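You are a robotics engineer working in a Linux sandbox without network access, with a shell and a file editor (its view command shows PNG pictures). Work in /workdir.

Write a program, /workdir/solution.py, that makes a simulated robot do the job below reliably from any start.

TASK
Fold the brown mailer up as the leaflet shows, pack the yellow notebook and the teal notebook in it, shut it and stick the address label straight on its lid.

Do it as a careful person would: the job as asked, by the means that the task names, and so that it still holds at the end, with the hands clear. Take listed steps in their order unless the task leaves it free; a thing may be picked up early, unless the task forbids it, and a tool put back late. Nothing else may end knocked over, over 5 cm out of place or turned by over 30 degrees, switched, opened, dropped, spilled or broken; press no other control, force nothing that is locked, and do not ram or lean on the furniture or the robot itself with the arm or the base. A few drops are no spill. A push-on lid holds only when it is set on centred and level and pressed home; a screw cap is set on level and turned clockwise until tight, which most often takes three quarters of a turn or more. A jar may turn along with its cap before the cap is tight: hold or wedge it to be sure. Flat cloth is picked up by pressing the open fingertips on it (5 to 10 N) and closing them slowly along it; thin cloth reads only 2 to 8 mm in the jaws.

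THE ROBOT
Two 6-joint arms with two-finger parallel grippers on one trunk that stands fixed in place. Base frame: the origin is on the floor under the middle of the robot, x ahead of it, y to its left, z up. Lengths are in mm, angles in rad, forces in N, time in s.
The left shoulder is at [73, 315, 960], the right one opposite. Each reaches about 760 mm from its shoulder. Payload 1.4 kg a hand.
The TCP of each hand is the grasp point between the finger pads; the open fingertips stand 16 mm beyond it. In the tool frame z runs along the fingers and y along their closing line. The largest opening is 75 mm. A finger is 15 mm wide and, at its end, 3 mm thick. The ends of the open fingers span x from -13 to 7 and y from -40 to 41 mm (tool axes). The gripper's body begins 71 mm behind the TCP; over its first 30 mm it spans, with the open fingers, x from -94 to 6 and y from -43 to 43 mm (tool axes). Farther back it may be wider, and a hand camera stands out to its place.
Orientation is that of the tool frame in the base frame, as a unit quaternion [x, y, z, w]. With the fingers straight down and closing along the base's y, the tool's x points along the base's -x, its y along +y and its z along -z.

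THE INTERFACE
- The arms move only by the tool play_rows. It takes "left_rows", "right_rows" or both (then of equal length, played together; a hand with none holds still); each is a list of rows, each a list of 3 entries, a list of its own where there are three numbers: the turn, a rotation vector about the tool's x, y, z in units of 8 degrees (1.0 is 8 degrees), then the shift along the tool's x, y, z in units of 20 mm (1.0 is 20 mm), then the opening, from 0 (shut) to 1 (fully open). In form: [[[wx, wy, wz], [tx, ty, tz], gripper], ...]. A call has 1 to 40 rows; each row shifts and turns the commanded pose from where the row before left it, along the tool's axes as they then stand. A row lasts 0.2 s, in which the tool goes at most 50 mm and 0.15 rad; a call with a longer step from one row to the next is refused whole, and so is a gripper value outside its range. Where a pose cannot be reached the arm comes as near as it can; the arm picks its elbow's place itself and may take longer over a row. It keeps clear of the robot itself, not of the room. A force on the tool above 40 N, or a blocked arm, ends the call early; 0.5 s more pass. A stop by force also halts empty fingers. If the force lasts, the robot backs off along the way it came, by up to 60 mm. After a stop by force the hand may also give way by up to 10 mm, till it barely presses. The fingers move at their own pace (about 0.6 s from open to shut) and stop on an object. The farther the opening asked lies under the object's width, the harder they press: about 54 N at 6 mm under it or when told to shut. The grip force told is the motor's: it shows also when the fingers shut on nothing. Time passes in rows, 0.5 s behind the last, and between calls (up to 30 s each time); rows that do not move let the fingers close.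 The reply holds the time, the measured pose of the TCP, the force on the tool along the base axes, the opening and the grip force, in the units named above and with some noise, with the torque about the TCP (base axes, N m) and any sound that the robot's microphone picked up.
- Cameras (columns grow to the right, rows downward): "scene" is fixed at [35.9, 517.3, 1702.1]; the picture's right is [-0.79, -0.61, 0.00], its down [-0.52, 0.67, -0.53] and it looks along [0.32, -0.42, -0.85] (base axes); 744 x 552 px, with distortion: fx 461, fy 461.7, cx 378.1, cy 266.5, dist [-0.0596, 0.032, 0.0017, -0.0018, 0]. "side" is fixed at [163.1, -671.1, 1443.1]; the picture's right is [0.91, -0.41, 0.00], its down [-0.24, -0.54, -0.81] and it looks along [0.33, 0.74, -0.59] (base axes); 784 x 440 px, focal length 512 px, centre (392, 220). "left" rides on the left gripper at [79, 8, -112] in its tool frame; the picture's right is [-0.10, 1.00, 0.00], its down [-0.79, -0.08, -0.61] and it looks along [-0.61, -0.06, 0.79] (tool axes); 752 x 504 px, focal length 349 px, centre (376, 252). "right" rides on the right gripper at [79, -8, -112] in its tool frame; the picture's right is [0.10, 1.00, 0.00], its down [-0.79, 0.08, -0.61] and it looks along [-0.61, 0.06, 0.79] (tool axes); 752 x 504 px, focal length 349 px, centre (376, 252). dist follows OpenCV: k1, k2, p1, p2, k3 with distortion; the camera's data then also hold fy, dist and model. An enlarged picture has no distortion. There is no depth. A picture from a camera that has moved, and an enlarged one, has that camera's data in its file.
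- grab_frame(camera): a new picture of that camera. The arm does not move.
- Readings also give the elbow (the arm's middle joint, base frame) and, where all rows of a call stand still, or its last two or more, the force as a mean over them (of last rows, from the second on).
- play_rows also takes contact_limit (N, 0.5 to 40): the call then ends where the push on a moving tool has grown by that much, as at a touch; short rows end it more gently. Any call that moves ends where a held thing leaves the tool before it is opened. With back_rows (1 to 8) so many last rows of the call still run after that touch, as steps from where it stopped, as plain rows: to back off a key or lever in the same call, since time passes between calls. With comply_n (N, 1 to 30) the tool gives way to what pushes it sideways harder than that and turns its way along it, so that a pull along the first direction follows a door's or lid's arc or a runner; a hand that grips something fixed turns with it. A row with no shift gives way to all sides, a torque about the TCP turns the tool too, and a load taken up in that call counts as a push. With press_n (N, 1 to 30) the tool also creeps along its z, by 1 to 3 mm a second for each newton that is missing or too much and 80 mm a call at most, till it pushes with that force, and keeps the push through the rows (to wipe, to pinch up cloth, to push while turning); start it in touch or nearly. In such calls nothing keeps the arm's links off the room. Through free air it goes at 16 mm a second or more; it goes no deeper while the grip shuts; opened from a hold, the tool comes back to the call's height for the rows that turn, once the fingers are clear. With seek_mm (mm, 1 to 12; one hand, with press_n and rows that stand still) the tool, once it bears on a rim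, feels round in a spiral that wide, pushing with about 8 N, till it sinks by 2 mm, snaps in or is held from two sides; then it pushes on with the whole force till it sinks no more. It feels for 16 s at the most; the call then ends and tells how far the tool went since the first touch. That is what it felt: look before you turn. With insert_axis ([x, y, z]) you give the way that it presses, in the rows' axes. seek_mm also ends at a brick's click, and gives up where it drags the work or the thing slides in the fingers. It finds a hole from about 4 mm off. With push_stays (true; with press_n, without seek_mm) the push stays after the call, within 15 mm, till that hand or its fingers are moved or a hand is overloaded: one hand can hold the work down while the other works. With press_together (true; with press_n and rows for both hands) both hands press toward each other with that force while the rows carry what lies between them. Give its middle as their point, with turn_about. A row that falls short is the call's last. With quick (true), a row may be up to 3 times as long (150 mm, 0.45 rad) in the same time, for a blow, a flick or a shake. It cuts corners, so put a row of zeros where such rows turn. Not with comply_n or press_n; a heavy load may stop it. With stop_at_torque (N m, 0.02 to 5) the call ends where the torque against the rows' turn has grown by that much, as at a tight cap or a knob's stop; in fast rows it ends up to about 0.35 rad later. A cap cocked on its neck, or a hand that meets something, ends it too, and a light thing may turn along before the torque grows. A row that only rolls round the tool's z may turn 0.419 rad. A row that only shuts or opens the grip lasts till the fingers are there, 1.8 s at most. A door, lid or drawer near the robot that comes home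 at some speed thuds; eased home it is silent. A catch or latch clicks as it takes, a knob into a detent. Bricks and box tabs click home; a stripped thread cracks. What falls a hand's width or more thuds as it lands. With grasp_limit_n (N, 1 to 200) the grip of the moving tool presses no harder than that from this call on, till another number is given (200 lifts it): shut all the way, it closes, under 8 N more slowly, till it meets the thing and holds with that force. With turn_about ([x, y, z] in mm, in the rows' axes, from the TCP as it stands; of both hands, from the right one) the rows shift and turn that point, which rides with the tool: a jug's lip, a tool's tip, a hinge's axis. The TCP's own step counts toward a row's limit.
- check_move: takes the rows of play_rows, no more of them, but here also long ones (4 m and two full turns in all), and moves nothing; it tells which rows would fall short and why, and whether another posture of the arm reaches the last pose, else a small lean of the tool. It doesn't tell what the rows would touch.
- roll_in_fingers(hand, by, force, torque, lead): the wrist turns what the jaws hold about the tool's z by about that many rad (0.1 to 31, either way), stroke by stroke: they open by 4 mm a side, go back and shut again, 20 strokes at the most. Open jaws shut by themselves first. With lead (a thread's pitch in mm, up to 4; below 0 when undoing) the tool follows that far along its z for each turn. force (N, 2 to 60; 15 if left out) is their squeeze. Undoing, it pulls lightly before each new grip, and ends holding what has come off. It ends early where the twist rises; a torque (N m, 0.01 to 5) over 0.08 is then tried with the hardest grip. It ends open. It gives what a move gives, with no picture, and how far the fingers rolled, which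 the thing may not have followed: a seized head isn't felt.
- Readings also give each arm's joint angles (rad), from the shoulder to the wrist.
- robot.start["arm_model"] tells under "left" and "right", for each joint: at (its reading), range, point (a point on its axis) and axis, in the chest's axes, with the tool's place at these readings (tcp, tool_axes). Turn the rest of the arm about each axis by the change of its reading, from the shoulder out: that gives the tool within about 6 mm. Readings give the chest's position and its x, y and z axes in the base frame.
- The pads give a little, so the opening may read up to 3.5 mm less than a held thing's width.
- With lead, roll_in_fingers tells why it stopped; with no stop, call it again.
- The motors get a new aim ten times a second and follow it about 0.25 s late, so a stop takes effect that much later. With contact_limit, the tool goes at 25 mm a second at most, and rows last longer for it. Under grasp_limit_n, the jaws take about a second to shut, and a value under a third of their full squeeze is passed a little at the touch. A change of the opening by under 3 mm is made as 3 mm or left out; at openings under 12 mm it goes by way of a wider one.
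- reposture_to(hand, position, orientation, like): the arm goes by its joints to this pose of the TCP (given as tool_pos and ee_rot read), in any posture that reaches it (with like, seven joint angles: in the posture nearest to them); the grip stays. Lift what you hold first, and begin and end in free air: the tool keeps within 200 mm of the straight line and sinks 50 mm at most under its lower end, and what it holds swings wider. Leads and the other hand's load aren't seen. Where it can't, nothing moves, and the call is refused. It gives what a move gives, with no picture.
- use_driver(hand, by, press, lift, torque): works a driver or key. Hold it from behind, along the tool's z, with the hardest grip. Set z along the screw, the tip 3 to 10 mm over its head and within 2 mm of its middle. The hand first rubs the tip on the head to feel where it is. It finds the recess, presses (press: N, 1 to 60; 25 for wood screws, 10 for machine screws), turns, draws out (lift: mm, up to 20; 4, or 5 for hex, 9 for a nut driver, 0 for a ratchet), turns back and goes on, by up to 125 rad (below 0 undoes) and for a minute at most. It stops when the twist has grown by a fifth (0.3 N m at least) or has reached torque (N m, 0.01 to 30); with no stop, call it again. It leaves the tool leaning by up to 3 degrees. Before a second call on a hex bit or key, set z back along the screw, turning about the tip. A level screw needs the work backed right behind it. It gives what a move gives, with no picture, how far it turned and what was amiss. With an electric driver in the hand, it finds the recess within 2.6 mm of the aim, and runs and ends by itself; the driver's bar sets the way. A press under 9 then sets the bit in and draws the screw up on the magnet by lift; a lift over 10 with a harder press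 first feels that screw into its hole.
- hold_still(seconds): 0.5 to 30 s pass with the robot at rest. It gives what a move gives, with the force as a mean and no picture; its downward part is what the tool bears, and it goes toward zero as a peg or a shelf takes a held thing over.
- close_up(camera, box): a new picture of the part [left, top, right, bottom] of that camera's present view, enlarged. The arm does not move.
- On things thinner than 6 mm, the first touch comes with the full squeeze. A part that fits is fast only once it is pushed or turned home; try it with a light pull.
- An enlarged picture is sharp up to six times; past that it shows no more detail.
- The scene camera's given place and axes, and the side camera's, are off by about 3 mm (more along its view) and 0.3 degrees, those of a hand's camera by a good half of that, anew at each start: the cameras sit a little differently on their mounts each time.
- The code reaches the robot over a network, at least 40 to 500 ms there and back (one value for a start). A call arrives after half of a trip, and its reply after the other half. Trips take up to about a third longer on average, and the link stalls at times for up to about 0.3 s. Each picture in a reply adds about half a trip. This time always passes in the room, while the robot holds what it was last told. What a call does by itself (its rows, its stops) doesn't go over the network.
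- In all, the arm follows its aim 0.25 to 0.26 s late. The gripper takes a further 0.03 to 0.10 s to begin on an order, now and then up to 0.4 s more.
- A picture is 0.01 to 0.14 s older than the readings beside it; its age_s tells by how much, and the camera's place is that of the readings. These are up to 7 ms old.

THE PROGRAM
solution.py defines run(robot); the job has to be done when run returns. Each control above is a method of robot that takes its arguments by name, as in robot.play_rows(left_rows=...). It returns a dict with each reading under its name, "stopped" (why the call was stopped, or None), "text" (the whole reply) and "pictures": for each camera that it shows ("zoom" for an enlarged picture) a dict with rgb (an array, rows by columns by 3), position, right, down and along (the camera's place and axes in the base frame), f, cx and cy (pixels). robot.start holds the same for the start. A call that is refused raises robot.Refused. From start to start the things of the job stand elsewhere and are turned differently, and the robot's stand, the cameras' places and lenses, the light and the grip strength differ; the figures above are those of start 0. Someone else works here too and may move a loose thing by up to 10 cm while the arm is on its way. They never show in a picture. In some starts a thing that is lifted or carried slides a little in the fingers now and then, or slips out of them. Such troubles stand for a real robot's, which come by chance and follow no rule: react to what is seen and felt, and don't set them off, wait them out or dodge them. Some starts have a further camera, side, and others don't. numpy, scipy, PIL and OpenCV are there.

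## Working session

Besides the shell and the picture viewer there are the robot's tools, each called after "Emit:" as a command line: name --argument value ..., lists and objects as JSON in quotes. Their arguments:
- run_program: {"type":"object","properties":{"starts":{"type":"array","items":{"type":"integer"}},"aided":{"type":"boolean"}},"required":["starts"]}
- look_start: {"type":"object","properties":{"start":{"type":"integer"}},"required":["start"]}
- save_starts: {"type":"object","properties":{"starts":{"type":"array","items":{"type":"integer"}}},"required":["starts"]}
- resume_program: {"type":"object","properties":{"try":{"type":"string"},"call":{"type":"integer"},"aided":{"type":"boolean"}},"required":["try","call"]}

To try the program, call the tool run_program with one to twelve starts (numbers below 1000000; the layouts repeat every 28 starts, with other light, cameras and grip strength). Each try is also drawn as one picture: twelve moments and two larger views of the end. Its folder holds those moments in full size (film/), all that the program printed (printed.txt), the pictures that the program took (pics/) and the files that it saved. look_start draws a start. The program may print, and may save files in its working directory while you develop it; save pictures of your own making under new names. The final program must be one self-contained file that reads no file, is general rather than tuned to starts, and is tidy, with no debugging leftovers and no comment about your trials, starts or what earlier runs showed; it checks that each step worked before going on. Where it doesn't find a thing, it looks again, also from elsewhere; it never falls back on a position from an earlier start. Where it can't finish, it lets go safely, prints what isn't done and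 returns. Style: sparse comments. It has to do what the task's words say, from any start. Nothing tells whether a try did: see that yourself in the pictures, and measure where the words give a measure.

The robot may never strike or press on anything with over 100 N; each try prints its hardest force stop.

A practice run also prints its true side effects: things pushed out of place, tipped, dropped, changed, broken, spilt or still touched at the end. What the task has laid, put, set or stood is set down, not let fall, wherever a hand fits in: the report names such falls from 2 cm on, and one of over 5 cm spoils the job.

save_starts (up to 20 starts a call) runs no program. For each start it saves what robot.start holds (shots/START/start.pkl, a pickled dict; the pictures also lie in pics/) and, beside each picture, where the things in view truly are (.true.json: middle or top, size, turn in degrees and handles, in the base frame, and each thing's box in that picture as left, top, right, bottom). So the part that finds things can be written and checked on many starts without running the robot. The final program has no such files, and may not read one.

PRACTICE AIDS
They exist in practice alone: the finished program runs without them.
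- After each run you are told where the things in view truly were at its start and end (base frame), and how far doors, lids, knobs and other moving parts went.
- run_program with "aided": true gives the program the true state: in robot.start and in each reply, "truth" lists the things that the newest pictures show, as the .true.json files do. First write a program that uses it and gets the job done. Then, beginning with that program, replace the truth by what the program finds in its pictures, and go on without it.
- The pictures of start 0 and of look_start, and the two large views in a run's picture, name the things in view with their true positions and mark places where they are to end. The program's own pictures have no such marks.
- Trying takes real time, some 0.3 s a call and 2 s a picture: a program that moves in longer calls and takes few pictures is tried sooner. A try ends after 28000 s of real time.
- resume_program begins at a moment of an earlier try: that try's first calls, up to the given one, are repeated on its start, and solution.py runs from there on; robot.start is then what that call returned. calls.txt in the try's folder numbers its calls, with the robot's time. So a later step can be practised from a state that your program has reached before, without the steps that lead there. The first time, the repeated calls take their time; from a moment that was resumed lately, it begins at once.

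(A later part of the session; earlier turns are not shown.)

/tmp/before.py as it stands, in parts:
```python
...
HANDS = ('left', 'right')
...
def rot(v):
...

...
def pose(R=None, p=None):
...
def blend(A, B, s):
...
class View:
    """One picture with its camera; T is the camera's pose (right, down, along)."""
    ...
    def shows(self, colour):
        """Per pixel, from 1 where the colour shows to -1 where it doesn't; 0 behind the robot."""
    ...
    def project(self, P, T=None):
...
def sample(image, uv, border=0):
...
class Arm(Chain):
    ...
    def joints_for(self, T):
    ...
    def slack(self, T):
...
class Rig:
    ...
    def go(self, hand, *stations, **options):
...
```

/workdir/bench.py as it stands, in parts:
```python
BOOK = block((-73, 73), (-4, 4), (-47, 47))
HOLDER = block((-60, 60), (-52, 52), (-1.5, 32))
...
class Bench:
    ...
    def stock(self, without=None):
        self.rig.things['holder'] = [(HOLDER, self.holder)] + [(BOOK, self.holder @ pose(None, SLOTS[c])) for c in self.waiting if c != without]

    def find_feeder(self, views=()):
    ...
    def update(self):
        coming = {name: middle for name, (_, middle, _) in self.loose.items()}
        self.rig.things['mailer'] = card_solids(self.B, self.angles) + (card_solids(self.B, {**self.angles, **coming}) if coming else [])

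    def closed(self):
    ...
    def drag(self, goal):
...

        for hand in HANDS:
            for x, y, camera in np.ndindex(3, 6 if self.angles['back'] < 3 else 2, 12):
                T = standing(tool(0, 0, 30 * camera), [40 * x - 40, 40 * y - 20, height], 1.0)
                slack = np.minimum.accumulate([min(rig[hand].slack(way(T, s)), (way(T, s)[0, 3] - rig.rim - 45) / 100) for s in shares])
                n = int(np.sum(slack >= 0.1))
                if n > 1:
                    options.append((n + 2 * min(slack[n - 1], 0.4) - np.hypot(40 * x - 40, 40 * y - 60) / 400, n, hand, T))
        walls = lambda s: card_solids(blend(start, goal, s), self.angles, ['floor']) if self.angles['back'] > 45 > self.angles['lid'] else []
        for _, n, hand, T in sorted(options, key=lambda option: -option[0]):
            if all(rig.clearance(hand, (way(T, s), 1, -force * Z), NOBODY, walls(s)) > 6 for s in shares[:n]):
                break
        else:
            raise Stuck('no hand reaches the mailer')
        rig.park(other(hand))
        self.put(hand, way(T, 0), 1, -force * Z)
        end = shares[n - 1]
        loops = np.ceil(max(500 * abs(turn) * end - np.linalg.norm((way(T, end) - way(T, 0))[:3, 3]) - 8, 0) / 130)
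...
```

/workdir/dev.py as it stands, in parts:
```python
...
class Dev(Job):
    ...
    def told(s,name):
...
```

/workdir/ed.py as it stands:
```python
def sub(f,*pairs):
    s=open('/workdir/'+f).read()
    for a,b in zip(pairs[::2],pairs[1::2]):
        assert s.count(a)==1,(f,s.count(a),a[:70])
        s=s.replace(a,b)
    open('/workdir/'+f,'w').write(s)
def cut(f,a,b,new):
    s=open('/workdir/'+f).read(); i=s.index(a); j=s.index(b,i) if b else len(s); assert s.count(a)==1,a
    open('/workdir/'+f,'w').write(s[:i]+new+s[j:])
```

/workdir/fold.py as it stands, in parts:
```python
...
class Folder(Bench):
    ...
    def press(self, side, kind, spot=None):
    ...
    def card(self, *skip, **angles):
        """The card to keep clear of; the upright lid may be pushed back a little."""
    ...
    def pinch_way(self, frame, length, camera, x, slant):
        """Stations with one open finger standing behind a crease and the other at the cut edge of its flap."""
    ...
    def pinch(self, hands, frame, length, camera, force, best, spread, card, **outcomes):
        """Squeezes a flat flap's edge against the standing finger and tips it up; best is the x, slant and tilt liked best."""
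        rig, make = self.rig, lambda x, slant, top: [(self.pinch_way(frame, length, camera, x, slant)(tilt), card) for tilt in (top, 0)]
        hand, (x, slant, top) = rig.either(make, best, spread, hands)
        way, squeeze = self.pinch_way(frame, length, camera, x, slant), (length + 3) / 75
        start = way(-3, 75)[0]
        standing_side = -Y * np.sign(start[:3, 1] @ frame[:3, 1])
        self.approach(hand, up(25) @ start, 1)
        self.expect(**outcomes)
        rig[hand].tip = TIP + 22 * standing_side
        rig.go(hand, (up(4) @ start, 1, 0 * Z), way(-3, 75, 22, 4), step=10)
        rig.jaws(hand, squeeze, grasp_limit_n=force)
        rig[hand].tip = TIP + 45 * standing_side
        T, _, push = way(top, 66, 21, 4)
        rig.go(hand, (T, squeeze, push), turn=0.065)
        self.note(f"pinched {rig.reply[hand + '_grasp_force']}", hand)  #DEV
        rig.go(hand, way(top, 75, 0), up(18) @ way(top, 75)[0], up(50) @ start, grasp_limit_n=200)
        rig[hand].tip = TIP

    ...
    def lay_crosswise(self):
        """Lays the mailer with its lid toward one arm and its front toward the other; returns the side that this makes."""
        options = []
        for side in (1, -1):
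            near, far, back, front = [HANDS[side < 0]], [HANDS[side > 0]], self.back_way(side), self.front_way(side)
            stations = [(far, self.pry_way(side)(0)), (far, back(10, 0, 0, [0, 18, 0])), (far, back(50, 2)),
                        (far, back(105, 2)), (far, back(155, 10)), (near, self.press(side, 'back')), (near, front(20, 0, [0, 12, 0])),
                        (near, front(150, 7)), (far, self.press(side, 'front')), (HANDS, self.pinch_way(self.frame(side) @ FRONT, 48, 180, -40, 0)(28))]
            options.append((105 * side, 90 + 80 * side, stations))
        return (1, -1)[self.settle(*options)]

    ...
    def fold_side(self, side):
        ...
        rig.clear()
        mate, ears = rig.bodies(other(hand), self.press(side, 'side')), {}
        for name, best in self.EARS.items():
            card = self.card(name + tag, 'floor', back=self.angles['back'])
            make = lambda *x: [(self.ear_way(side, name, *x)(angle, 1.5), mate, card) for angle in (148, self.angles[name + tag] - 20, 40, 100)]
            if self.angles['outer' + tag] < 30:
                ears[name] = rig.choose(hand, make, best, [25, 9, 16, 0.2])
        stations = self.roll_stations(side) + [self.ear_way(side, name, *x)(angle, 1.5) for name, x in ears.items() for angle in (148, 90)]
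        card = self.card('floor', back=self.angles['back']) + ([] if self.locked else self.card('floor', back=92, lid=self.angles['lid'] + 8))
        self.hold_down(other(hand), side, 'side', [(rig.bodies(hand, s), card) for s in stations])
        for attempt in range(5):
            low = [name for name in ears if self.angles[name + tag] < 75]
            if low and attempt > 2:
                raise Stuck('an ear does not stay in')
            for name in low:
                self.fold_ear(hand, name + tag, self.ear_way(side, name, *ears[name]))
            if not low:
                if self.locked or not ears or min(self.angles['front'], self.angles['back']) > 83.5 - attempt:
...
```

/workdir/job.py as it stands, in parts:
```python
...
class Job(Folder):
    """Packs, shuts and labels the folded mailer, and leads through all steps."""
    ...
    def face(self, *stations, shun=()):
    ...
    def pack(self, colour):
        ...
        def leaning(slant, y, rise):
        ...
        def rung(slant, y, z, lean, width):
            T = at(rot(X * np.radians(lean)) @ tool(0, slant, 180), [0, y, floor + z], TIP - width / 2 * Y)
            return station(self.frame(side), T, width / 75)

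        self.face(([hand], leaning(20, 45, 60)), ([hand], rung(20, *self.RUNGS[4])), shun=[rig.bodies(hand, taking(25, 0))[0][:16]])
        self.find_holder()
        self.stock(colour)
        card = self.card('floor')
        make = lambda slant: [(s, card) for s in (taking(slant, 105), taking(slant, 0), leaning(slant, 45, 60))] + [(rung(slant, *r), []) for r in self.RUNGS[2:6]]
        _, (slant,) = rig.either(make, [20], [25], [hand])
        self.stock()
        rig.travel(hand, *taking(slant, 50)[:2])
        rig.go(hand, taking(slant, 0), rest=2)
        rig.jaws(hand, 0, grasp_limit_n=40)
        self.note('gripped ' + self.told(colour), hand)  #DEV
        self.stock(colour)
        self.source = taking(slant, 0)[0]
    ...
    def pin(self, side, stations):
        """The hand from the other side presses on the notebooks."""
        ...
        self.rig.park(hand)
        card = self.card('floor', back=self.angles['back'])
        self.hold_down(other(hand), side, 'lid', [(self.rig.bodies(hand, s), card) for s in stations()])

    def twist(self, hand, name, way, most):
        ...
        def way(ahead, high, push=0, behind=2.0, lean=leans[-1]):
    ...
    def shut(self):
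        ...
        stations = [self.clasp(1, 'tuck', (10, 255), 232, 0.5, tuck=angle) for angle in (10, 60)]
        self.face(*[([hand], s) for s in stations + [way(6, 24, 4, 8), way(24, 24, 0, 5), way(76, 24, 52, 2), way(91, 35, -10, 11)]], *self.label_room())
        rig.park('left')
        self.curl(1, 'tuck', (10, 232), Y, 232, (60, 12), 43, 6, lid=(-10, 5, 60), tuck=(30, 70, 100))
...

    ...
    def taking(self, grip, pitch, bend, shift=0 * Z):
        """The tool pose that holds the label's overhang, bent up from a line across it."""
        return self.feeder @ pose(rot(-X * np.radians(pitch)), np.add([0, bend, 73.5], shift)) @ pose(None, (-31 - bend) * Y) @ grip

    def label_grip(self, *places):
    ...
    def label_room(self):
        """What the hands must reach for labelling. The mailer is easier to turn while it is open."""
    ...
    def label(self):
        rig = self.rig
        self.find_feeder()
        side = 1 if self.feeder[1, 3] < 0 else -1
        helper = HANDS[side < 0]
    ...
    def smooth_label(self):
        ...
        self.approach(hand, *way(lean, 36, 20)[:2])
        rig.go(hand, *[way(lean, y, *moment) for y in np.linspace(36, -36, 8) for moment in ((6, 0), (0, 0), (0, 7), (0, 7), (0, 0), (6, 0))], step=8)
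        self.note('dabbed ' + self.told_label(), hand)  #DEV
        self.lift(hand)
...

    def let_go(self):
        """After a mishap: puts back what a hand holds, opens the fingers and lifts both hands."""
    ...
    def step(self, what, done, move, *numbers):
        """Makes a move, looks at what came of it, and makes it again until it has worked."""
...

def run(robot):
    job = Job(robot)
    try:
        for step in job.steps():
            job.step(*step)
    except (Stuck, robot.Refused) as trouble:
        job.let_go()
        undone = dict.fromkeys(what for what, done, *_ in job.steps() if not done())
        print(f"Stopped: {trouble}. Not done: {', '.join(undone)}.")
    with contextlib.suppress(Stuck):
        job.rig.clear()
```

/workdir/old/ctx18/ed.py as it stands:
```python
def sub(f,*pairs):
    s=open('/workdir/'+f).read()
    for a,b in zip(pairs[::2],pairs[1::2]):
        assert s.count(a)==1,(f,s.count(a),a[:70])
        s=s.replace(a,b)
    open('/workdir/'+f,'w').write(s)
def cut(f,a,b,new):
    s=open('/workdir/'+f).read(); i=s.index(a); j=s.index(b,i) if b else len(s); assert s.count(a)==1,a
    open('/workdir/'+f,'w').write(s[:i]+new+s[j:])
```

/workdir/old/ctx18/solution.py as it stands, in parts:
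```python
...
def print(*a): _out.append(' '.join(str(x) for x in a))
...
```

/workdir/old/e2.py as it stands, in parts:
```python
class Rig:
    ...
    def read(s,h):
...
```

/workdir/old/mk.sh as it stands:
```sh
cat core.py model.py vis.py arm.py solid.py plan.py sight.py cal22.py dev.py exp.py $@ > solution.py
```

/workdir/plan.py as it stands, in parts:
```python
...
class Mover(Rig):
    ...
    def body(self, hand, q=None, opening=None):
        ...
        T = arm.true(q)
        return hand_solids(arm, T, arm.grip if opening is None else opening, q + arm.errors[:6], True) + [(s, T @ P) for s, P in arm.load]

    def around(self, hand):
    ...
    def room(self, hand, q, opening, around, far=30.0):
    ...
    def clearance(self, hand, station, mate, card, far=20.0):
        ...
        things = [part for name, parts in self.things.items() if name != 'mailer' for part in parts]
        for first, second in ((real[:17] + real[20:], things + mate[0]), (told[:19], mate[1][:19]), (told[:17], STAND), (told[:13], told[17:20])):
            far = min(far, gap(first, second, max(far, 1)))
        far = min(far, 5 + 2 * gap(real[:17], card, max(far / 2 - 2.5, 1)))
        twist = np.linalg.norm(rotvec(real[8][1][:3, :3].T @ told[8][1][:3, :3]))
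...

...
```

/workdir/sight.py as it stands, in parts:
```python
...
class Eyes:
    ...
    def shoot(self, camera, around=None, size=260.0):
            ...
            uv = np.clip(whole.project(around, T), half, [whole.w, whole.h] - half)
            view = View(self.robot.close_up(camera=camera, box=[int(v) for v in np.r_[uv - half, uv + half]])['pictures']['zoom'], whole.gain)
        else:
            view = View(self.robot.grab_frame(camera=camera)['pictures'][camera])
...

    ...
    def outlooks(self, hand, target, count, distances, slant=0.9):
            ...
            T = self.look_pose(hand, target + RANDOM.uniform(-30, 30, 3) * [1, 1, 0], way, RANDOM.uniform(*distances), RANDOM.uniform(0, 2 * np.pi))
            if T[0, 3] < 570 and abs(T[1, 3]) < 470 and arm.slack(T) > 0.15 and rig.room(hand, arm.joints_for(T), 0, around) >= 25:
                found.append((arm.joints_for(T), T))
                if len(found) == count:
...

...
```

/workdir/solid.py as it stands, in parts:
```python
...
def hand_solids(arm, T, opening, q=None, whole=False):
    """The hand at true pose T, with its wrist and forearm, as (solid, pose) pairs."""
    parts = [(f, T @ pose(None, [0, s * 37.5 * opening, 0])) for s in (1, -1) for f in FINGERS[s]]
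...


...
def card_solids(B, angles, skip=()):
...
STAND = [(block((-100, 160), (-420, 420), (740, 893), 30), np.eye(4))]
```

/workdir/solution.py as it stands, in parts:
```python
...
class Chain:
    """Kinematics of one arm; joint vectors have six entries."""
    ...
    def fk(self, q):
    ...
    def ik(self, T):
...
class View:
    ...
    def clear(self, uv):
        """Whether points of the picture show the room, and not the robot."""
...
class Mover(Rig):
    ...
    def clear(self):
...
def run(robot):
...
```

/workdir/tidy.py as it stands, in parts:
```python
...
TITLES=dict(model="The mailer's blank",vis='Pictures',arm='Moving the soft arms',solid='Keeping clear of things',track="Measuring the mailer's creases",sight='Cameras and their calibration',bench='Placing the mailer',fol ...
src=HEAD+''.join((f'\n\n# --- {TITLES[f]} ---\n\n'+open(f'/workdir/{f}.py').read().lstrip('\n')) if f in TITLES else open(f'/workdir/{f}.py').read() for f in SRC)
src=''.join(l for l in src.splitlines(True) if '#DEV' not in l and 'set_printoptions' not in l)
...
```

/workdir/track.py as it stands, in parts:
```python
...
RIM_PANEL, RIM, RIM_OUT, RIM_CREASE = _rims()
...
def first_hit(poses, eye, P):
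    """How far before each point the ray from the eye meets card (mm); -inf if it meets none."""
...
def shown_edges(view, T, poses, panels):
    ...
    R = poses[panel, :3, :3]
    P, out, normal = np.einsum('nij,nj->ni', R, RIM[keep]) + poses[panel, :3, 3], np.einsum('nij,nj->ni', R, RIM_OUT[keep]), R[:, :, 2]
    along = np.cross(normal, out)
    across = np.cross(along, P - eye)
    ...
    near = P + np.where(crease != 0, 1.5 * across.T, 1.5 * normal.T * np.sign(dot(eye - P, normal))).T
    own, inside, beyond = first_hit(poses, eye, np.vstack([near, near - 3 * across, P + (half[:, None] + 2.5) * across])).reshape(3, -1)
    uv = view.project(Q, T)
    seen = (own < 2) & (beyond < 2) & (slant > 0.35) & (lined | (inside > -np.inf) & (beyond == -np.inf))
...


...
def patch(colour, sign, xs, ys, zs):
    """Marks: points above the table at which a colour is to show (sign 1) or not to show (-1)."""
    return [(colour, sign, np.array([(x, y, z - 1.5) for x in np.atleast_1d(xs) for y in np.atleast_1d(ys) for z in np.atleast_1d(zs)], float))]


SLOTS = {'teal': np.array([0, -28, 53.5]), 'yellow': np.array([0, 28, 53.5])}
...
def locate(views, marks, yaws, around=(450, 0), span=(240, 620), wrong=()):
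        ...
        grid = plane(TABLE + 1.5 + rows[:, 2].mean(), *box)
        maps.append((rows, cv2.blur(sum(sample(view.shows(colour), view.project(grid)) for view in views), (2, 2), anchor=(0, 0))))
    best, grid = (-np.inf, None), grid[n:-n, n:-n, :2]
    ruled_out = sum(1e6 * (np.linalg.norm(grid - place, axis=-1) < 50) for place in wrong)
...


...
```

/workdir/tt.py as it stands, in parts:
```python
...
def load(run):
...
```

```bash
cd /workdir && cat > /tmp/e.py <<'E'
import sys; sys.path.insert(0,'/workdir')
from ed import *
sub('plan.py',"""        return hand_solids(arm, T, arm.grip if opening is None else opening, q + arm.errors[:6], True) + [(s, T @ P) for s, P in arm.load]
""","""        load = [(s, T @ P) for s, P in arm.load]
        return hand_solids(arm, T, arm.grip if opening is None else opening, q + arm.errors[:6], True) + load
""")
sub('plan.py',"""        for first, second in ((real[:17] + real[20:], things + mate[0]), (told[:19], mate[1][:19]), (told[:17], STAND), (told[:13], told[17:20])):
""","""        for first, second in ((real[:17] + real[20:], things + mate[0]), (told[:19], mate[1][:19]),
                              (told[:17], STAND), (told[:13], told[17:20])):
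""")
sub('solid.py','''"""The hand at true pose T, with its wrist and forearm, as (solid, pose) pairs."""''','''"""The arm with its hand at true pose T, as (solid, pose) pairs: 8 of the fingers, 5 of palm and camera, 4 of wrist and
    forearm and, if whole, 3 of the upper arm."""''')
sub('track.py',"""    P, out, normal = np.einsum('nij,nj->ni', R, RIM[keep]) + poses[panel, :3, 3], np.einsum('nij,nj->ni', R, RIM_OUT[keep]), R[:, :, 2]
""","""    P = np.einsum('nij,nj->ni', R, RIM[keep]) + poses[panel, :3, 3]
    out, normal = np.einsum('nij,nj->ni', R, RIM_OUT[keep]), R[:, :, 2]
""")
sub('track.py',"""    own, inside, beyond = first_hit(poses, eye, np.vstack([near, near - 3 * across, P + (half[:, None] + 2.5) * across])).reshape(3, -1)
""","""    probes = np.vstack([near, near - 3 * across, P + (half[:, None] + 2.5) * across])
    own, inside, beyond = first_hit(poses, eye, probes).reshape(3, -1)
""")
sub('track.py',"""    return [(colour, sign, np.array([(x, y, z - 1.5) for x in np.atleast_1d(xs) for y in np.atleast_1d(ys) for z in np.atleast_1d(zs)], float))]
""","""    points = [(x, y, z - 1.5) for x in np.atleast_1d(xs) for y in np.atleast_1d(ys) for z in np.atleast_1d(zs)]
    return [(colour, sign, np.array(points, float))]
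""")
sub('track.py',"""        maps.append((rows, cv2.blur(sum(sample(view.shows(colour), view.project(grid)) for view in views), (2, 2), anchor=(0, 0))))
""","""        seen = sum(sample(view.shows(colour), view.project(grid)) for view in views)
        maps.append((rows, cv2.blur(seen, (2, 2), anchor=(0, 0))))
""")
sub('sight.py',"""            view = View(self.robot.close_up(camera=camera, box=[int(v) for v in np.r_[uv - half, uv + half]])['pictures']['zoom'], whole.gain)
""","""            box = [int(v) for v in np.r_[uv - half, uv + half]]
            view = View(self.robot.close_up(camera=camera, box=box)['pictures']['zoom'], whole.gain)
""")
sub('sight.py',"""            if T[0, 3] < 570 and abs(T[1, 3]) < 470 and arm.slack(T) > 0.15 and rig.room(hand, arm.joints_for(T), 0, around) >= 25:
""","""            in_reach = T[0, 3] < 570 and abs(T[1, 3]) < 470 and arm.slack(T) > 0.15
            if in_reach and rig.room(hand, arm.joints_for(T), 0, around) >= 25:
""")
sub('bench.py',"""        self.rig.things['holder'] = [(HOLDER, self.holder)] + [(BOOK, self.holder @ pose(None, SLOTS[c])) for c in self.waiting if c != without]
""","""        books = [(BOOK, self.holder @ pose(None, SLOTS[c])) for c in self.waiting if c != without]
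        self.rig.things['holder'] = [(HOLDER, self.holder)] + books
""")
sub('bench.py',"""        self.rig.things['mailer'] = card_solids(self.B, self.angles) + (card_solids(self.B, {**self.angles, **coming}) if coming else [])
""","""        later = card_solids(self.B, {**self.angles, **coming}) if coming else []
        self.rig.things['mailer'] = card_solids(self.B, self.angles) + later
""")
sub('bench.py',"""        walls = lambda s: card_solids(blend(start, goal, s), self.angles, ['floor']) if self.angles['back'] > 45 > self.angles['lid'] else []
""","""        upright = self.angles['back'] > 45 > self.angles['lid']
        walls = lambda s: card_solids(blend(start, goal, s), self.angles, ['floor']) if upright else []
""")
sub('fold.py',"""        rig, make = self.rig, lambda x, slant, top: [(self.pinch_way(frame, length, camera, x, slant)(tilt), card) for tilt in (top, 0)]
""","""        rig = self.rig
        make = lambda x, slant, top: [(self.pinch_way(frame, length, camera, x, slant)(tilt), card) for tilt in (top, 0)]
""")
sub('fold.py',"""                        (far, back(105, 2)), (far, back(155, 10)), (near, self.press(side, 'back')), (near, front(20, 0, [0, 12, 0])),
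                        (near, front(150, 7)), (far, self.press(side, 'front')), (HANDS,""","""                        (far, back(105, 2)), (far, back(155, 10)), (near, self.press(side, 'back')),
                        (near, front(20, 0, [0, 12, 0])), (near, front(150, 7)), (far, self.press(side, 'front')),
                        (HANDS,""")
sub('fold.py',"""        card = self.card('floor', back=self.angles['back']) + ([] if self.locked else self.card('floor', back=92, lid=self.angles['lid'] + 8))
""","""        card = self.card('floor', back=self.angles['back'])
        card += [] if self.locked else self.card('floor', back=92, lid=self.angles['lid'] + 8)
""")
sub('job.py',"""        make = lambda slant: [(s, card) for s in (taking(slant, 105), taking(slant, 0), leaning(slant, 45, 60))] + [(rung(slant, *r), []) for r in self.RUNGS[2:6]]
""","""        make = lambda slant: ([(s, card) for s in (taking(slant, 105), taking(slant, 0), leaning(slant, 45, 60))]
                              + [(rung(slant, *r), []) for r in self.RUNGS[2:6]])
""")
sub('job.py',"""        self.face(*[([hand], s) for s in stations + [way(6, 24, 4, 8), way(24, 24, 0, 5), way(76, 24, 52, 2), way(91, 35, -10, 11)]], *self.label_room())
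""","""        stations += [way(6, 24, 4, 8), way(24, 24, 0, 5), way(76, 24, 52, 2), way(91, 35, -10, 11)]
        self.face(*[([hand], s) for s in stations], *self.label_room())
""")
sub('job.py',"""        return self.feeder @ pose(rot(-X * np.radians(pitch)), np.add([0, bend, 73.5], shift)) @ pose(None, (-31 - bend) * Y) @ grip
""","""        line = self.feeder @ pose(rot(-X * np.radians(pitch)), np.add([0, bend, 73.5], shift))
        return line @ pose(None, (-31 - bend) * Y) @ grip
""")
sub('job.py',"""        rig.go(hand, *[way(lean, y, *moment) for y in np.linspace(36, -36, 8) for moment in ((6, 0), (0, 0), (0, 7), (0, 7), (0, 0), (6, 0))], step=8)
""","""        dab = ((6, 0), (0, 0), (0, 7), (0, 7), (0, 0), (6, 0))
        rig.go(hand, *[way(lean, y, *moment) for y in np.linspace(36, -36, 8) for moment in dab], step=8)
""")
E
python /tmp/e.py && python tidy.py && cat dryall.sh dsum.sh; sed -n 1,200p $(grep -o '[a-z]*\.py' dryall.sh | head -1) | head -90
```

```text
2464 lines; longest 130
cd /workdir
(TB=1 Q=1 python off.py "$1" $3 > /tmp/d0.txt 2>&1 &
TB=1 Q=1 python off.py "$2" $3 > /tmp/d1.txt 2>&1 ; wait)
cat /tmp/d0.txt /tmp/d1.txt | grep -v '^== .* 0 #' | grep -v -- '-> None' | sed -E "s/'(left|right) table': -1\.[0-9],? ?//; s/'(left|right) slack': -?[0-9]\.[0-9],? ?//g" | grep -v '!! {}' | cut -c1-${1:-230}
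"""off.py layouts [last step] : dry run with true places; env F = slice of frames to draw, V = views, Q = quiet"""
import sys,os,pickle,glob,json,mk,builtins,ut
from draw import *
exec(mk.source('st.py',None)); print=builtins.print
Arm.bent=lambda a:a.goal if a.goal is not None else a.true()
class Fake:
    Refused=Exception
    def __init__(s,start): s.start=start; s.r=dict(start,stopped=None,text=''); s.r.pop('truth',None); s.T={}; s.n=0; s.truth={}
    def play_rows(s,**k):
        r=s.r=dict(s.r); s.n+=1
        for h in HANDS:
            T=s.T.setdefault(h,Chain(h).fk(np.delete(r[h+'_joint angles'],2)))
            for w,t,g in k.get(h+'_rows',[]):
                if np.linalg.norm(t)*20>50.01 or np.linalg.norm(w)*np.radians(8)>.1501: print('  !! ROW TOO LONG',h)
                if not 0<=g<=1: print('  !! BAD OPENING',g)
                T=T@pose(rot(np.radians(8)*np.array(w)),20*np.array(t)); r[h+'_gripper_width']=75*g
            s.T[h]=T; r[h+'_joint angles']=np.insert(PL[h][0] if h in PL else Chain(h).ik(T)[0],2,0)
        r['heard']='click'; r['right_grasp_force']=3; r['t']+=.7+.2*len(k.get('left_rows') or k.get('right_rows')); return r
    def hold_still(s,seconds): s.r['t']+=seconds; return s.r
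JOB=[]; PL={}; CM={}; WORST={}; BAD={}; FILM=[]
_drive=Rig.drive
def drive(rig,plans,*a,**k):
    for h in HANDS: PL.setdefault(h,(rig[h].q,rig[h].grip))
    n=len(next(iter(plans.values())))
    for i in range((n-1)%2,n,2):
        for h in plans: PL[h]=plans[h][i][:2]
        S={h:rig.body(h,*PL[h]) for h in HANDS}
        for h in plans: CM[h]=rig[h].command(plans[h][i][0],plans[h][i][2],0)
        C={h:hand_solids(rig[h],CM.get(h,rig[h].cmd),PL[h][1],whole=True) for h in HANDS}
        v={'hands':(gap(S['left'],S['right'],9),5),'cmd hands':(gap(C['left'],C['right'],9),3),'cmd stand':(min(gap(C[h][:17],STAND,9) for h in plans),3),'cmd margin':(min(100*rig[h].margin(CM[h]) for h in plans),1)}
        for h in plans:
            v.update({f'{h} {n}':(gap(S[h][:17],p,9),2) for n,p in rig.things.items() if n!='mailer'})
            v.update({h+' wall':(rig.wall-corners(S[h])[:,1].max(),-1.5),h+' table':(lowest(S[h])-760,-.9),h+' slack':(100*rig[h].slack(rig[h].true(PL[h][0]+rig[h].sag(PL[h][0]))),2)})
        for n,(x,lim) in v.items():
            if x<lim:
                if x<WORST.get(n,99): BAD[n]=(S,rig.things.get('mailer',[]))
                WORST[n]=round(float(min(x,WORST.get(n,99))),1)
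    return _drive(rig,plans,*a,**k)
Rig.drive=drive
def note(s,tag,*h):
    if WORST: print('   ',tag,'!!',WORST); WORST.clear()
    if tag!='end': FILM.append((tag,{h:s.rig.body(h) for h in HANDS},s.rig.things['mailer']+s.rig.things['holder']+s.rig.things['feeder'],s.B))
def shot(tag,S,M,B,view): return draw([(S['left'][:17]+S['left'][20:],(200,120,90)),(S['right'][:17]+S['right'][20:],(110,190,110)),(M,(110,160,215))],B,view,title=tag)
def why(rig,hand,station,mate,card):
    a=rig[hand]; T=inv(a.stand(a.errors))@station[0]; q=a.ik(T)[0]-a.errors[:6]; m=np.minimum(q-a.LO,a.HI-q)
    real,told=rig.bodies(hand,station)
    v={f'j{m.argmin()+1}':100*m.min(),'reach':100*(q[2]-.55) if a.ik(T)[1]<0 else -31-a.ik(T)[1]}
    v.update({n:gap(real[:17]+real[20:],p) for n,p in rig.things.items() if n!='mailer'})
    v.update(mate=gap(real[:17]+real[20:],mate[0]),cmdmate=gap(told[:19],mate[1][:19]),cmdstand=gap(told[:17],STAND),self=gap(told[:13],told[17:20]),table=lowest(real[8:17])-755,wall=rig.wall-corners(real)[:,1].max(),
        twist=200*(.42-np.linalg.norm(rotvec(real[8][1][:3,:3].T@told[8][1][:3,:3]))))
    if station[2][2]<-3: v['rim']=apply(station[0],TIP)[0]-rig.rim-6
    for c in card: v['card '+[k for k in CARD if CARD[k] is c[0]][0]]=5+2*gap(real[:17],[c])
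    return {k:round(float(x)) for k,x in v.items() if x<9}
_fit=Mover.fit
def fit(rig,hand,make,best,spread):
    mark,x=_fit(rig,hand,make,best,spread)
    w=[why(rig,hand,*m) for m in make(*x)]
    if any(w): print('    why',hand,x,w)
    return mark,x
_way=Mover.way_to
def way_to(rig,hand,T,opening,margin=14.,n=0):
    t=time.time(); w=_way(rig,hand,T,opening,margin,n)
    if w is None:
        a=rig[hand]; out=[]
        for q in (a.q,a.joints_for(T)):
            p=rig.body(hand,q,opening); m=p[:17]+p[20:]
            v={n:gap(m,x) for n,x in rig.things.items()}; v.update(mate=gap(m,rig.body(other(hand))),own=gap(p[:13],p[17:20]),floor=lowest(m)-rig.floor,depth=rig.depth-corners(m)[:,0].max())
            out.append((np.round(q,2).tolist(),{k:round(x) for k,x in v.items() if x<20}))
        print('    no way',hand,margin,round(time.time()-t),*out); BAD['way']=({hand:rig.body(hand,a.joints_for(T),opening),other(hand):rig.body(other(hand))},sum(rig.things.values(),[]))
    return w
Mover.way_to=way_to
RIMS={}
def places(n):
    t=ut.truth(n); a,b=(np.array(t[c+' notebook']['centre'][:2]) for c in ('teal','yellow')); l=t['address label']
    return true_state(t)[0],flat_pose(*(a+b)/2,np.arctan2(*(b-a)[::-1])-np.pi/2),flat_pose(*l['centre'][:2],np.radians(l['yaw']))
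class Dry(Dev):
    note=note; told=told_label=found=glanced=lambda *a:''
    def begin(s,what,attempt): s.note('end'); print(f"== {what} {attempt} #{s.rig.robot.n} t={s.rig.reply['t']:.0f} cpu={time.process_time()-s.cpu:.0f}")
    def survey(s):
        rig=s.rig; s.B,s.holder,s.feeder=places(s.layout); s.update(); s.stock(); rig.things['feeder']=[(p,s.feeder) for p in FEEDER]; s.widen(rig.things['mailer']); rig.clear(); s.widen(rig.things['holder'])
        views=[s.eyes.shoot(c) for c in s.eyes.offsets]
        s.depth=max(s.depth,corners(rig.things['mailer'])[:,0].max()+10); rig.floor=TABLE; rig.rim=RIMS.get(s.layout) or table_edge(views)
        rig.depth=max(s.depth+25,s.holder[0,3]+125,s.feeder[0,3]+60); print('rim',rig.rim,'wall',round(rig.wall))
    def find(s,what,marks,T,views,*sight):
        hand=HANDS[int(T[1,3]<0)]; s.rig.park(other(hand)); v=s.eyes.regard(hand,T,marks,(),*sight); share=v.share(apply(T,np.vstack([P for *_,P in marks])))
        if share<.9: print('    share',what,share)
        return T
    def track(s,views,shift,ranges):
        t=s.tracker(views,s.B,shift,ranges); t.spread=np.diag(t.foresee(views[0])[1]); t.count=t.foresee(views[0])[0]; return 1,t
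    def looked(s,q,fit,views,sure):
```

```bash
cd /workdir && timeout 400 bash dryall.sh "16" "23"; bash dsum.sh 200 | grep -E '####|STUCK|Trace|Error|Trying|END' ; cat > /tmp/smoke.py <<'E'
import sys,pickle,glob,time; sys.path.insert(0,'/workdir')
import numpy as np, solution as S
start=pickle.load(open(sorted(glob.glob('/workdir/shots/*/start.pkl'))[0],'rb'))
class Fake:
    class Refused(Exception): pass
    def __init__(s): s.start=start; s.r=dict(start,stopped=None,text=''); s.T={}; s.n=0
    def play_rows(s,**k):
        r=s.r=dict(s.r); s.n+=1
        for h in S.HANDS:
            T=s.T.setdefault(h,S.Chain(h).fk(np.delete(r[h+'_joint angles'],2)))
            for w,t,g in k.get(h+'_rows',[]): T=T@S.pose(S.rot(np.radians(8)*np.array(w)),20*np.array(t)); r[h+'_gripper_width']=75*g
            s.T[h]=T; r[h+'_joint angles']=np.insert(S.Chain(h).ik(T)[0],2,0)
        return r
    def grab_frame(s,camera): return dict(s.r,pictures={camera:start['pictures'][camera]})
    def close_up(s,camera,box): return dict(s.r,pictures={'zoom':start['pictures'][camera]})
t=time.time(); f=Fake(); S.run(f); print('returned',f.n,time.time()-t)
E
python tidy.py && timeout 170 python /tmp/smoke.py; grep -n "print(" solution.py; grep -n -i -E "truth|DEV|debug|trial|open\(" solution.py
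```

```text
######## 16
######## 23
2464 lines; longest 130
Trying again to find the things: the flat mailer is not in sight.
Trying again to find the things: the flat mailer is not in sight.
Trying again to find the things: the flat mailer is not in sight.
Trying again to find the things: the flat mailer is not in sight.
Trying again to find the things: the flat mailer is not in sight.
2396:            print('Not done well: the label is off the middle of the lid, or askew.')
2424:                print(f'Trying again to {what}: {trouble}.')
2462:        print(f"Stopped: {trouble}. Not done: {', '.join(undone)}.")
Traceback (most recent call last):
  File "/workdir/solution.py", line 2458, in run
    job.step(*step)
    ~~~~~~~~^^^^^^^
  File "/workdir/solution.py", line 2431, in step
    raise Stuck(f'could not {what}')
solution.Stuck: could not find the things

During handling of the above exception, another exception occurred:

Traceback (most recent call last):
  File "/tmp/smoke.py", line 16, in <module>
    t=time.time(); f=Fake(); S.run(f); print('returned',f.n,time.time()-t)
                             ~~~~~^^^
  File "/workdir/solution.py", line 2461, in run
    undone = dict.fromkeys(what for what, done, *_ in job.steps() if not done())
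  File "/workdir/solution.py", line 2461, in <genexpr>
    undone = dict.fromkeys(what for what, done, *_ in job.steps() if not done())
                                                                         ~~~~^^
  File "/workdir/solution.py", line 2440, in <lambda>
    yield 'lift a side flap', lambda: self.side_lifted(side), self.lift_side, side
                                      ~~~~~~~~~~~~~~~~^^^^^^
  File "/workdir/solution.py", line 1955, in side_lifted
    return self.side_slope(side) > 3
           ~~~~~~~~~~~~~~~^^^^^^
  File "/workdir/solution.py", line 1952, in side_slope
    return self.edge(self.frame(side) @ SIDE, 'inner' + 'LR'[side > 0], [199.2 * side, 0, 0])[0]
                     ~~~~~~~~~~^^^^^^
  File "/workdir/solution.py", line 1586, in frame
    return self.B @ np.diag([side, 1., 1, 1])
           ~~~~~~~^~~~~~~~~~~~~~~~~~~~~~~~~~~
ValueError: matmul: Input operand 0 does not have enough dimensions (has 0, gufunc core with signature (n?,k),(k,m?)->(n?,m?) requires 1)
```

```bash
cd /workdir && python - <<'E'
from ed import *
s=open('job.py').read()
s=s[:s.index('def run(robot):')]+'''def run(robot):
    job = Job(robot)
    steps = job.steps()
    for what, *rest in steps:
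        try:
            job.step(what, *rest)
        except (Stuck, robot.Refused) as trouble:
            job.let_go()
            undone = dict.fromkeys([what] + [later for later, *_ in steps])
            print(f"Stopped: {trouble}. Not done: {', '.join(undone)}.")
    with contextlib.suppress(Stuck):
        job.rig.clear()
'''
open('job.py','w').write(s)
E
python tidy.py && timeout 170 python /tmp/smoke.py | tail -2; tail -3 /tmp/d0.txt /tmp/d1.txt | cut -c1-150; python - <<'E'
import random
random.seed(19)
used={28054,65663,21758,140340,276533,420006,8995,565664,848493,124443,339402,707071}
print([28*random.randrange(100,35000)+l for l in (16,17,22,23,24,25,1,10,13,18,0,19)])
E
cp solution.py old/ctx19/tidy1.py
```

```text
2465 lines; longest 130
Stopped: could not find the things. Not done: find the things, lift the front wall, fold the back wall, fold the front wall, lift a side flap, fold a side wall, pack the teal notebook, pack the yellow notebook, fold a wing of the lid, bend the tuck flap, shut the lid, stick the label on, smooth the label down.
returned 44 15.476993083953857
[82168, 957869, 224274, 941411, 368896, 724945, 639857, 973878, 533777, 274866, 481880, 200387]
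tail: option used in invalid context -- 3
```

Emit:
run_program --starts '[82168,957869,224274,941411,368896,724945,639857,973878,533777,274866,481880,200387]' --aided false

```text
start 82168: the program ran to its end; ended at 1283 s after 489 calls; force stops 0; side effects: none; picture: runs/078_start82168/film.png
truly, at the start (base frame, mm): brown mailer middle [421.0, 45.0, 761.0], turned -128.0 degrees; yellow notebook middle [394.0, 355.0, 815.0], turned 0.0 degrees; brown mailer inside top [424.0, 42.0, 763.0], turned -128.0 degrees; teal notebook middle [388.0, 299.0, 815.0], turned 0.0 degrees; address label middle [501.0, -273.0, 835.0], turned -75.0 degrees; brown mailer right inner wall middle [311.0, -94.0, 761.0], turned to 0.0 degrees (shut 90.0, open 0.0); brown mailer right wall top middle [328.0, -73.0, 761.0], turned to 0.0 degrees (shut 90.0, open 0.0); brown mailer right front ear middle [278.0, 2.0, 761.0], turned to -0.0 degrees (shut 90.0, open 0.0); brown mailer right outer wall middle [345.0, -51.0, 761.0], turned to 0.0 degrees (shut 90.0, open 0.0); sample holder middle [391.0, 327.0, 776.0], turned -96.0 degrees; brown mailer left front ear middle [430.0, 194.0, 761.0], turned to -0.0 degrees (shut 90.0, open 0.0); brown mailer front wall middle [353.0, 98.0, 761.0], turned to 0.0 degrees (shut 90.0, open 0.0); brown mailer right back ear middle [412.0, -104.0, 761.0], turned to 0.0 degrees (shut 90.0, open 0.0); brown mailer left outer wall middle [497.0, 141.0, 761.0], turned to 0.0 degrees (shut 90.0, open 0.0); brown mailer left wall top middle [514.0, 162.0, 761.0], turned to 0.0 degrees (shut 90.0, open 0.0); brown mailer left inner wall middle [530.0, 183.0, 761.0], turned to 0.0 degrees (shut 90.0, open 0.0)
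truly, at the end (base frame, mm): brown mailer middle [398.0, -15.0, 761.0], turned -91.0 degrees; yellow notebook middle [412.0, -20.0, 774.0], turned -1.0 degrees; brown mailer inside top [402.0, -15.0, 763.0], turned -91.0 degrees; teal notebook middle [412.0, -14.0, 767.0], turned -1.0 degrees; address label middle [403.0, -19.0, 809.0], turned -91.0 degrees; sample holder middle [391.0, 327.0, 776.0], turned -96.0 degrees; brown mailer right wall top middle [397.0, -110.0, 810.0], turned to 83.8 degrees (shut 90.0, open 0.0); label feeder middle [540.0, -263.0, 797.0], turned -75.0 degrees; brown mailer right outer wall middle [397.0, -114.0, 786.0], turned to 89.4 degrees (shut 90.0, open 0.0); brown mailer right inner wall middle [397.0, -107.0, 787.0], turned to 95.3 degrees (shut 90.0, open 0.0); brown mailer right lid wing middle [396.0, -102.0, 790.0], turned to 92.0 degrees (shut 90.0, open 0.0); brown mailer left wall top middle [400.0, 80.0, 810.0], turned to 83.8 degrees (shut 90.0, open 0.0); brown mailer right back ear middle [431.0, -111.0, 784.0], turned to 89.6 degrees (shut 90.0, open 0.0); brown mailer left outer wall middle [400.0, 83.0, 786.0], turned to 89.4 degrees (shut 90.0, open 0.0); brown mailer left inner wall middle [400.0, 76.0, 787.0], turned to 95.3 degrees (shut 90.0, open 0.0); brown mailer left lid wing middle [398.0, 71.0, 790.0], turned to 92.0 degrees (shut 90.0, open 0.0)
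truly, parts that move: brown mailer right inner wall turns from 90 (shut) to 0 (open) degrees: 0 at the start, 0 to 110 on the way, 95.3 at the end; brown mailer right wall top turns from 90 (shut) to 0 (open) degrees: 0 at the start, 0 to 98.3 on the way, 83.8 at the end; brown mailer right front ear turns from 90 (shut) to 0 (open) degrees: -0 at the start, -26.7 to 146.2 on the way, 89.5 at the end; brown mailer right outer wall turns from 90 (shut) to 0 (open) degrees: 0 at the start, -0.1 to 90.6 on the way, 89.4 at the end; brown mailer left front ear turns from 90 (shut) to 0 (open) degrees: -0 at the start, -26.7 to 152.3 on the way, 89.5 at the end; brown mailer front wall turns from 90 (shut) to 0 (open) degrees: 0 at the start, 0 to 145.7 on the way, 89.1 at the end; brown mailer right back ear turns from 90 (shut) to 0 (open) degrees: 0 at the start, -30.9 to 147.5 on the way, 89.6 at the end; brown mailer left outer wall turns from 90 (shut) to 0 (open) degrees: 0 at the start, -0.1 to 90.6 on the way, 89.4 at the end

start 957869: the program ran to its end; ended at 1502 s after 512 calls; force stops 0; side effects: none; picture: runs/078_start957869/film.png
truly, at the start (base frame, mm): brown mailer middle [453.0, 72.0, 761.0], turned -45.0 degrees; yellow notebook middle [536.0, 424.0, 815.0], turned 180.0 degrees; brown mailer inside top [456.0, 75.0, 763.0], turned -45.0 degrees; teal notebook middle [536.0, 368.0, 815.0], turned 180.0 degrees; address label middle [423.0, -237.0, 835.0], turned -68.0 degrees; brown mailer front wall middle [392.0, 10.0, 761.0], turned to 0.0 degrees (shut 90.0, open 0.0); brown mailer left front ear middle [306.0, 97.0, 761.0], turned to -0.0 degrees (shut 90.0, open 0.0); brown mailer left inner wall middle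 [327.0, 196.0, 761.0], turned to 0.0 degrees (shut 90.0, open 0.0); brown mailer left wall top middle [346.0, 177.0, 761.0], turned to 0.0 degrees (shut 90.0, open 0.0); brown mailer left outer wall middle [365.0, 158.0, 761.0], turned to 0.0 degrees (shut 90.0, open 0.0); brown mailer right front ear middle [480.0, -75.0, 761.0], turned to -0.0 degrees (shut 90.0, open 0.0); brown mailer left back ear middle [425.0, 218.0, 761.0], turned to 0.0 degrees (shut 90.0, open 0.0); label feeder middle [461.0, -221.0, 797.0], turned -68.0 degrees; brown mailer left lid wing middle [500.0, 269.0, 761.0], turned to 0.0 degrees (shut 90.0, open 0.0); brown mailer right outer wall middle [540.0, -14.0, 761.0], turned to 0.0 degrees (shut 90.0, open 0.0); brown mailer right wall top middle [560.0, -33.0, 761.0], turned to 0.0 degrees (shut 90.0, open 0.0)
truly, at the end (base frame, mm): brown mailer middle [391.0, -4.0, 761.0], turned -91.0 degrees; yellow notebook middle [404.0, -7.0, 774.0], turned -1.0 degrees; brown mailer inside top [395.0, -4.0, 763.0], turned -91.0 degrees; teal notebook middle [404.0, -2.0, 767.0], turned -1.0 degrees; address label middle [389.0, -4.0, 809.0], turned -91.0 degrees; label feeder middle [461.0, -221.0, 797.0], turned -68.0 degrees; sample holder middle [537.0, 396.0, 776.0], turned -90.0 degrees; brown mailer right wall top middle [389.0, -99.0, 810.0], turned to 79.9 degrees (shut 90.0, open 0.0); brown mailer left wall top middle [393.0, 92.0, 810.0], turned to 80.2 degrees (shut 90.0, open 0.0); brown mailer right front ear middle [354.0, -98.0, 785.0], turned to 89.5 degrees (shut 90.0, open 0.0); brown mailer right outer wall middle [389.0, -102.0, 786.0], turned to 89.5 degrees (shut 90.0, open 0.0); brown mailer left front ear middle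 [357.0, 92.0, 785.0], turned to 89.5 degrees (shut 90.0, open 0.0); brown mailer right inner wall middle [389.0, -95.0, 787.0], turned to 99.1 degrees (shut 90.0, open 0.0); brown mailer right lid wing middle [388.0, -90.0, 790.0], turned to 91.9 degrees (shut 90.0, open 0.0); brown mailer left outer wall middle [393.0, 95.0, 786.0], turned to 89.5 degrees (shut 90.0, open 0.0); brown mailer left inner wall middle [393.0, 88.0, 787.0], turned to 98.8 degrees (shut 90.0, open 0.0)
truly, parts that move: brown mailer front wall turns from 90 (shut) to 0 (open) degrees: 0 at the start, 0 to 143.6 on the way, 89.1 at the end; brown mailer left front ear turns from 90 (shut) to 0 (open) degrees: -0 at the start, -21 to 153.4 on the way, 89.5 at the end; brown mailer left inner wall turns from 90 (shut) to 0 (open) degrees: 0 at the start, -0.1 to 110.6 on the way, 98.8 at the end; brown mailer left wall top turns from 90 (shut) to 0 (open) degrees: 0 at the start, 0 to 98.8 on the way, 80.2 at the end; brown mailer left outer wall turns from 90 (shut) to 0 (open) degrees: 0 at the start, -0.1 to 90.6 on the way, 89.5 at the end; brown mailer right front ear turns from 90 (shut) to 0 (open) degrees: -0 at the start, -21 to 144.9 on the way, 89.5 at the end; brown mailer left back ear turns from 90 (shut) to 0 (open) degrees: 0 at the start, -32.1 to 145.2 on the way, 89.6 at the end; brown mailer left lid wing turns from 90 (shut) to 0 (open) degrees: 0 at the start, -0.6 to 154.9 on the way, 92.2 at the end

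start 224274: the program ran to its end; ended at 1493 s after 507 calls; force stops 0; side effects: none; picture: runs/078_start224274/film.png
truly, at the start (base frame, mm): brown mailer middle [450.0, 13.0, 761.0], turned -83.0 degrees; yellow notebook middle [465.0, 356.0, 815.0], turned -180.0 degrees; brown mailer inside top [454.0, 14.0, 763.0], turned -83.0 degrees; teal notebook middle [451.0, 302.0, 815.0], turned -180.0 degrees; address label middle [583.0, -292.0, 835.0], turned -88.0 degrees; brown mailer left front ear middle [351.0, 125.0, 761.0], turned to -0.0 degrees (shut 90.0, open 0.0); brown mailer right front ear middle [379.0, -118.0, 761.0], turned to -0.0 degrees (shut 90.0, open 0.0); brown mailer front wall middle [364.0, 3.0, 761.0], turned to 0.0 degrees (shut 90.0, open 0.0); brown mailer left wall top middle [432.0, 162.0, 761.0], turned to 0.0 degrees (shut 90.0, open 0.0); brown mailer left inner wall middle [429.0, 189.0, 761.0], turned to 0.0 degrees (shut 90.0, open 0.0); brown mailer left outer wall middle [435.0, 135.0, 761.0], turned to 0.0 degrees (shut 90.0, open 0.0); brown mailer right outer wall middle [464.0, -108.0, 761.0], turned to 0.0 degrees (shut 90.0, open 0.0); brown mailer right wall top middle [467.0, -136.0, 761.0], turned to 0.0 degrees (shut 90.0, open 0.0); brown mailer right inner wall middle [470.0, -162.0, 761.0], turned to 0.0 degrees (shut 90.0, open 0.0); sample holder middle [458.0, 329.0, 776.0], turned -105.0 degrees; brown mailer left back ear middle [520.0, 145.0, 761.0], turned to 0.0 degrees (shut 90.0, open 0.0)
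truly, at the end (base frame, mm): brown mailer middle [403.0, -12.0, 761.0], turned -91.0 degrees; yellow notebook middle [417.0, -12.0, 774.0], turned -1.0 degrees; brown mailer inside top [407.0, -12.0, 763.0], turned -91.0 degrees; teal notebook middle [417.0, -21.0, 767.0], turned -1.0 degrees; address label middle [405.0, -11.0, 809.0], turned -91.0 degrees; sample holder middle [457.0, 328.0, 776.0], turned -105.0 degrees; brown mailer right wall top middle [401.0, -107.0, 810.0], turned to 82.7 degrees (shut 90.0, open 0.0); brown mailer right front ear middle [366.0, -107.0, 785.0], turned to 89.5 degrees (shut 90.0, open 0.0); brown mailer right outer wall middle [401.0, -111.0, 786.0], turned to 89.5 degrees (shut 90.0, open 0.0); brown mailer right inner wall middle [402.0, -104.0, 787.0], turned to 96.3 degrees (shut 90.0, open 0.0); brown mailer right lid wing middle [400.0, -99.0, 790.0], turned to 90.9 degrees (shut 90.0, open 0.0); brown mailer left wall top middle [405.0, 83.0, 810.0], turned to 80.4 degrees (shut 90.0, open 0.0); brown mailer left front ear middle [369.0, 84.0, 785.0], turned to 89.5 degrees (shut 90.0, open 0.0); brown mailer right back ear middle [436.0, -108.0, 784.0], turned to 89.6 degrees (shut 90.0, open 0.0); brown mailer left outer wall middle [405.0, 86.0, 786.0], turned to 89.5 degrees (shut 90.0, open 0.0); brown mailer left inner wall middle [404.0, 79.0, 787.0], turned to 98.6 degrees (shut 90.0, open 0.0)
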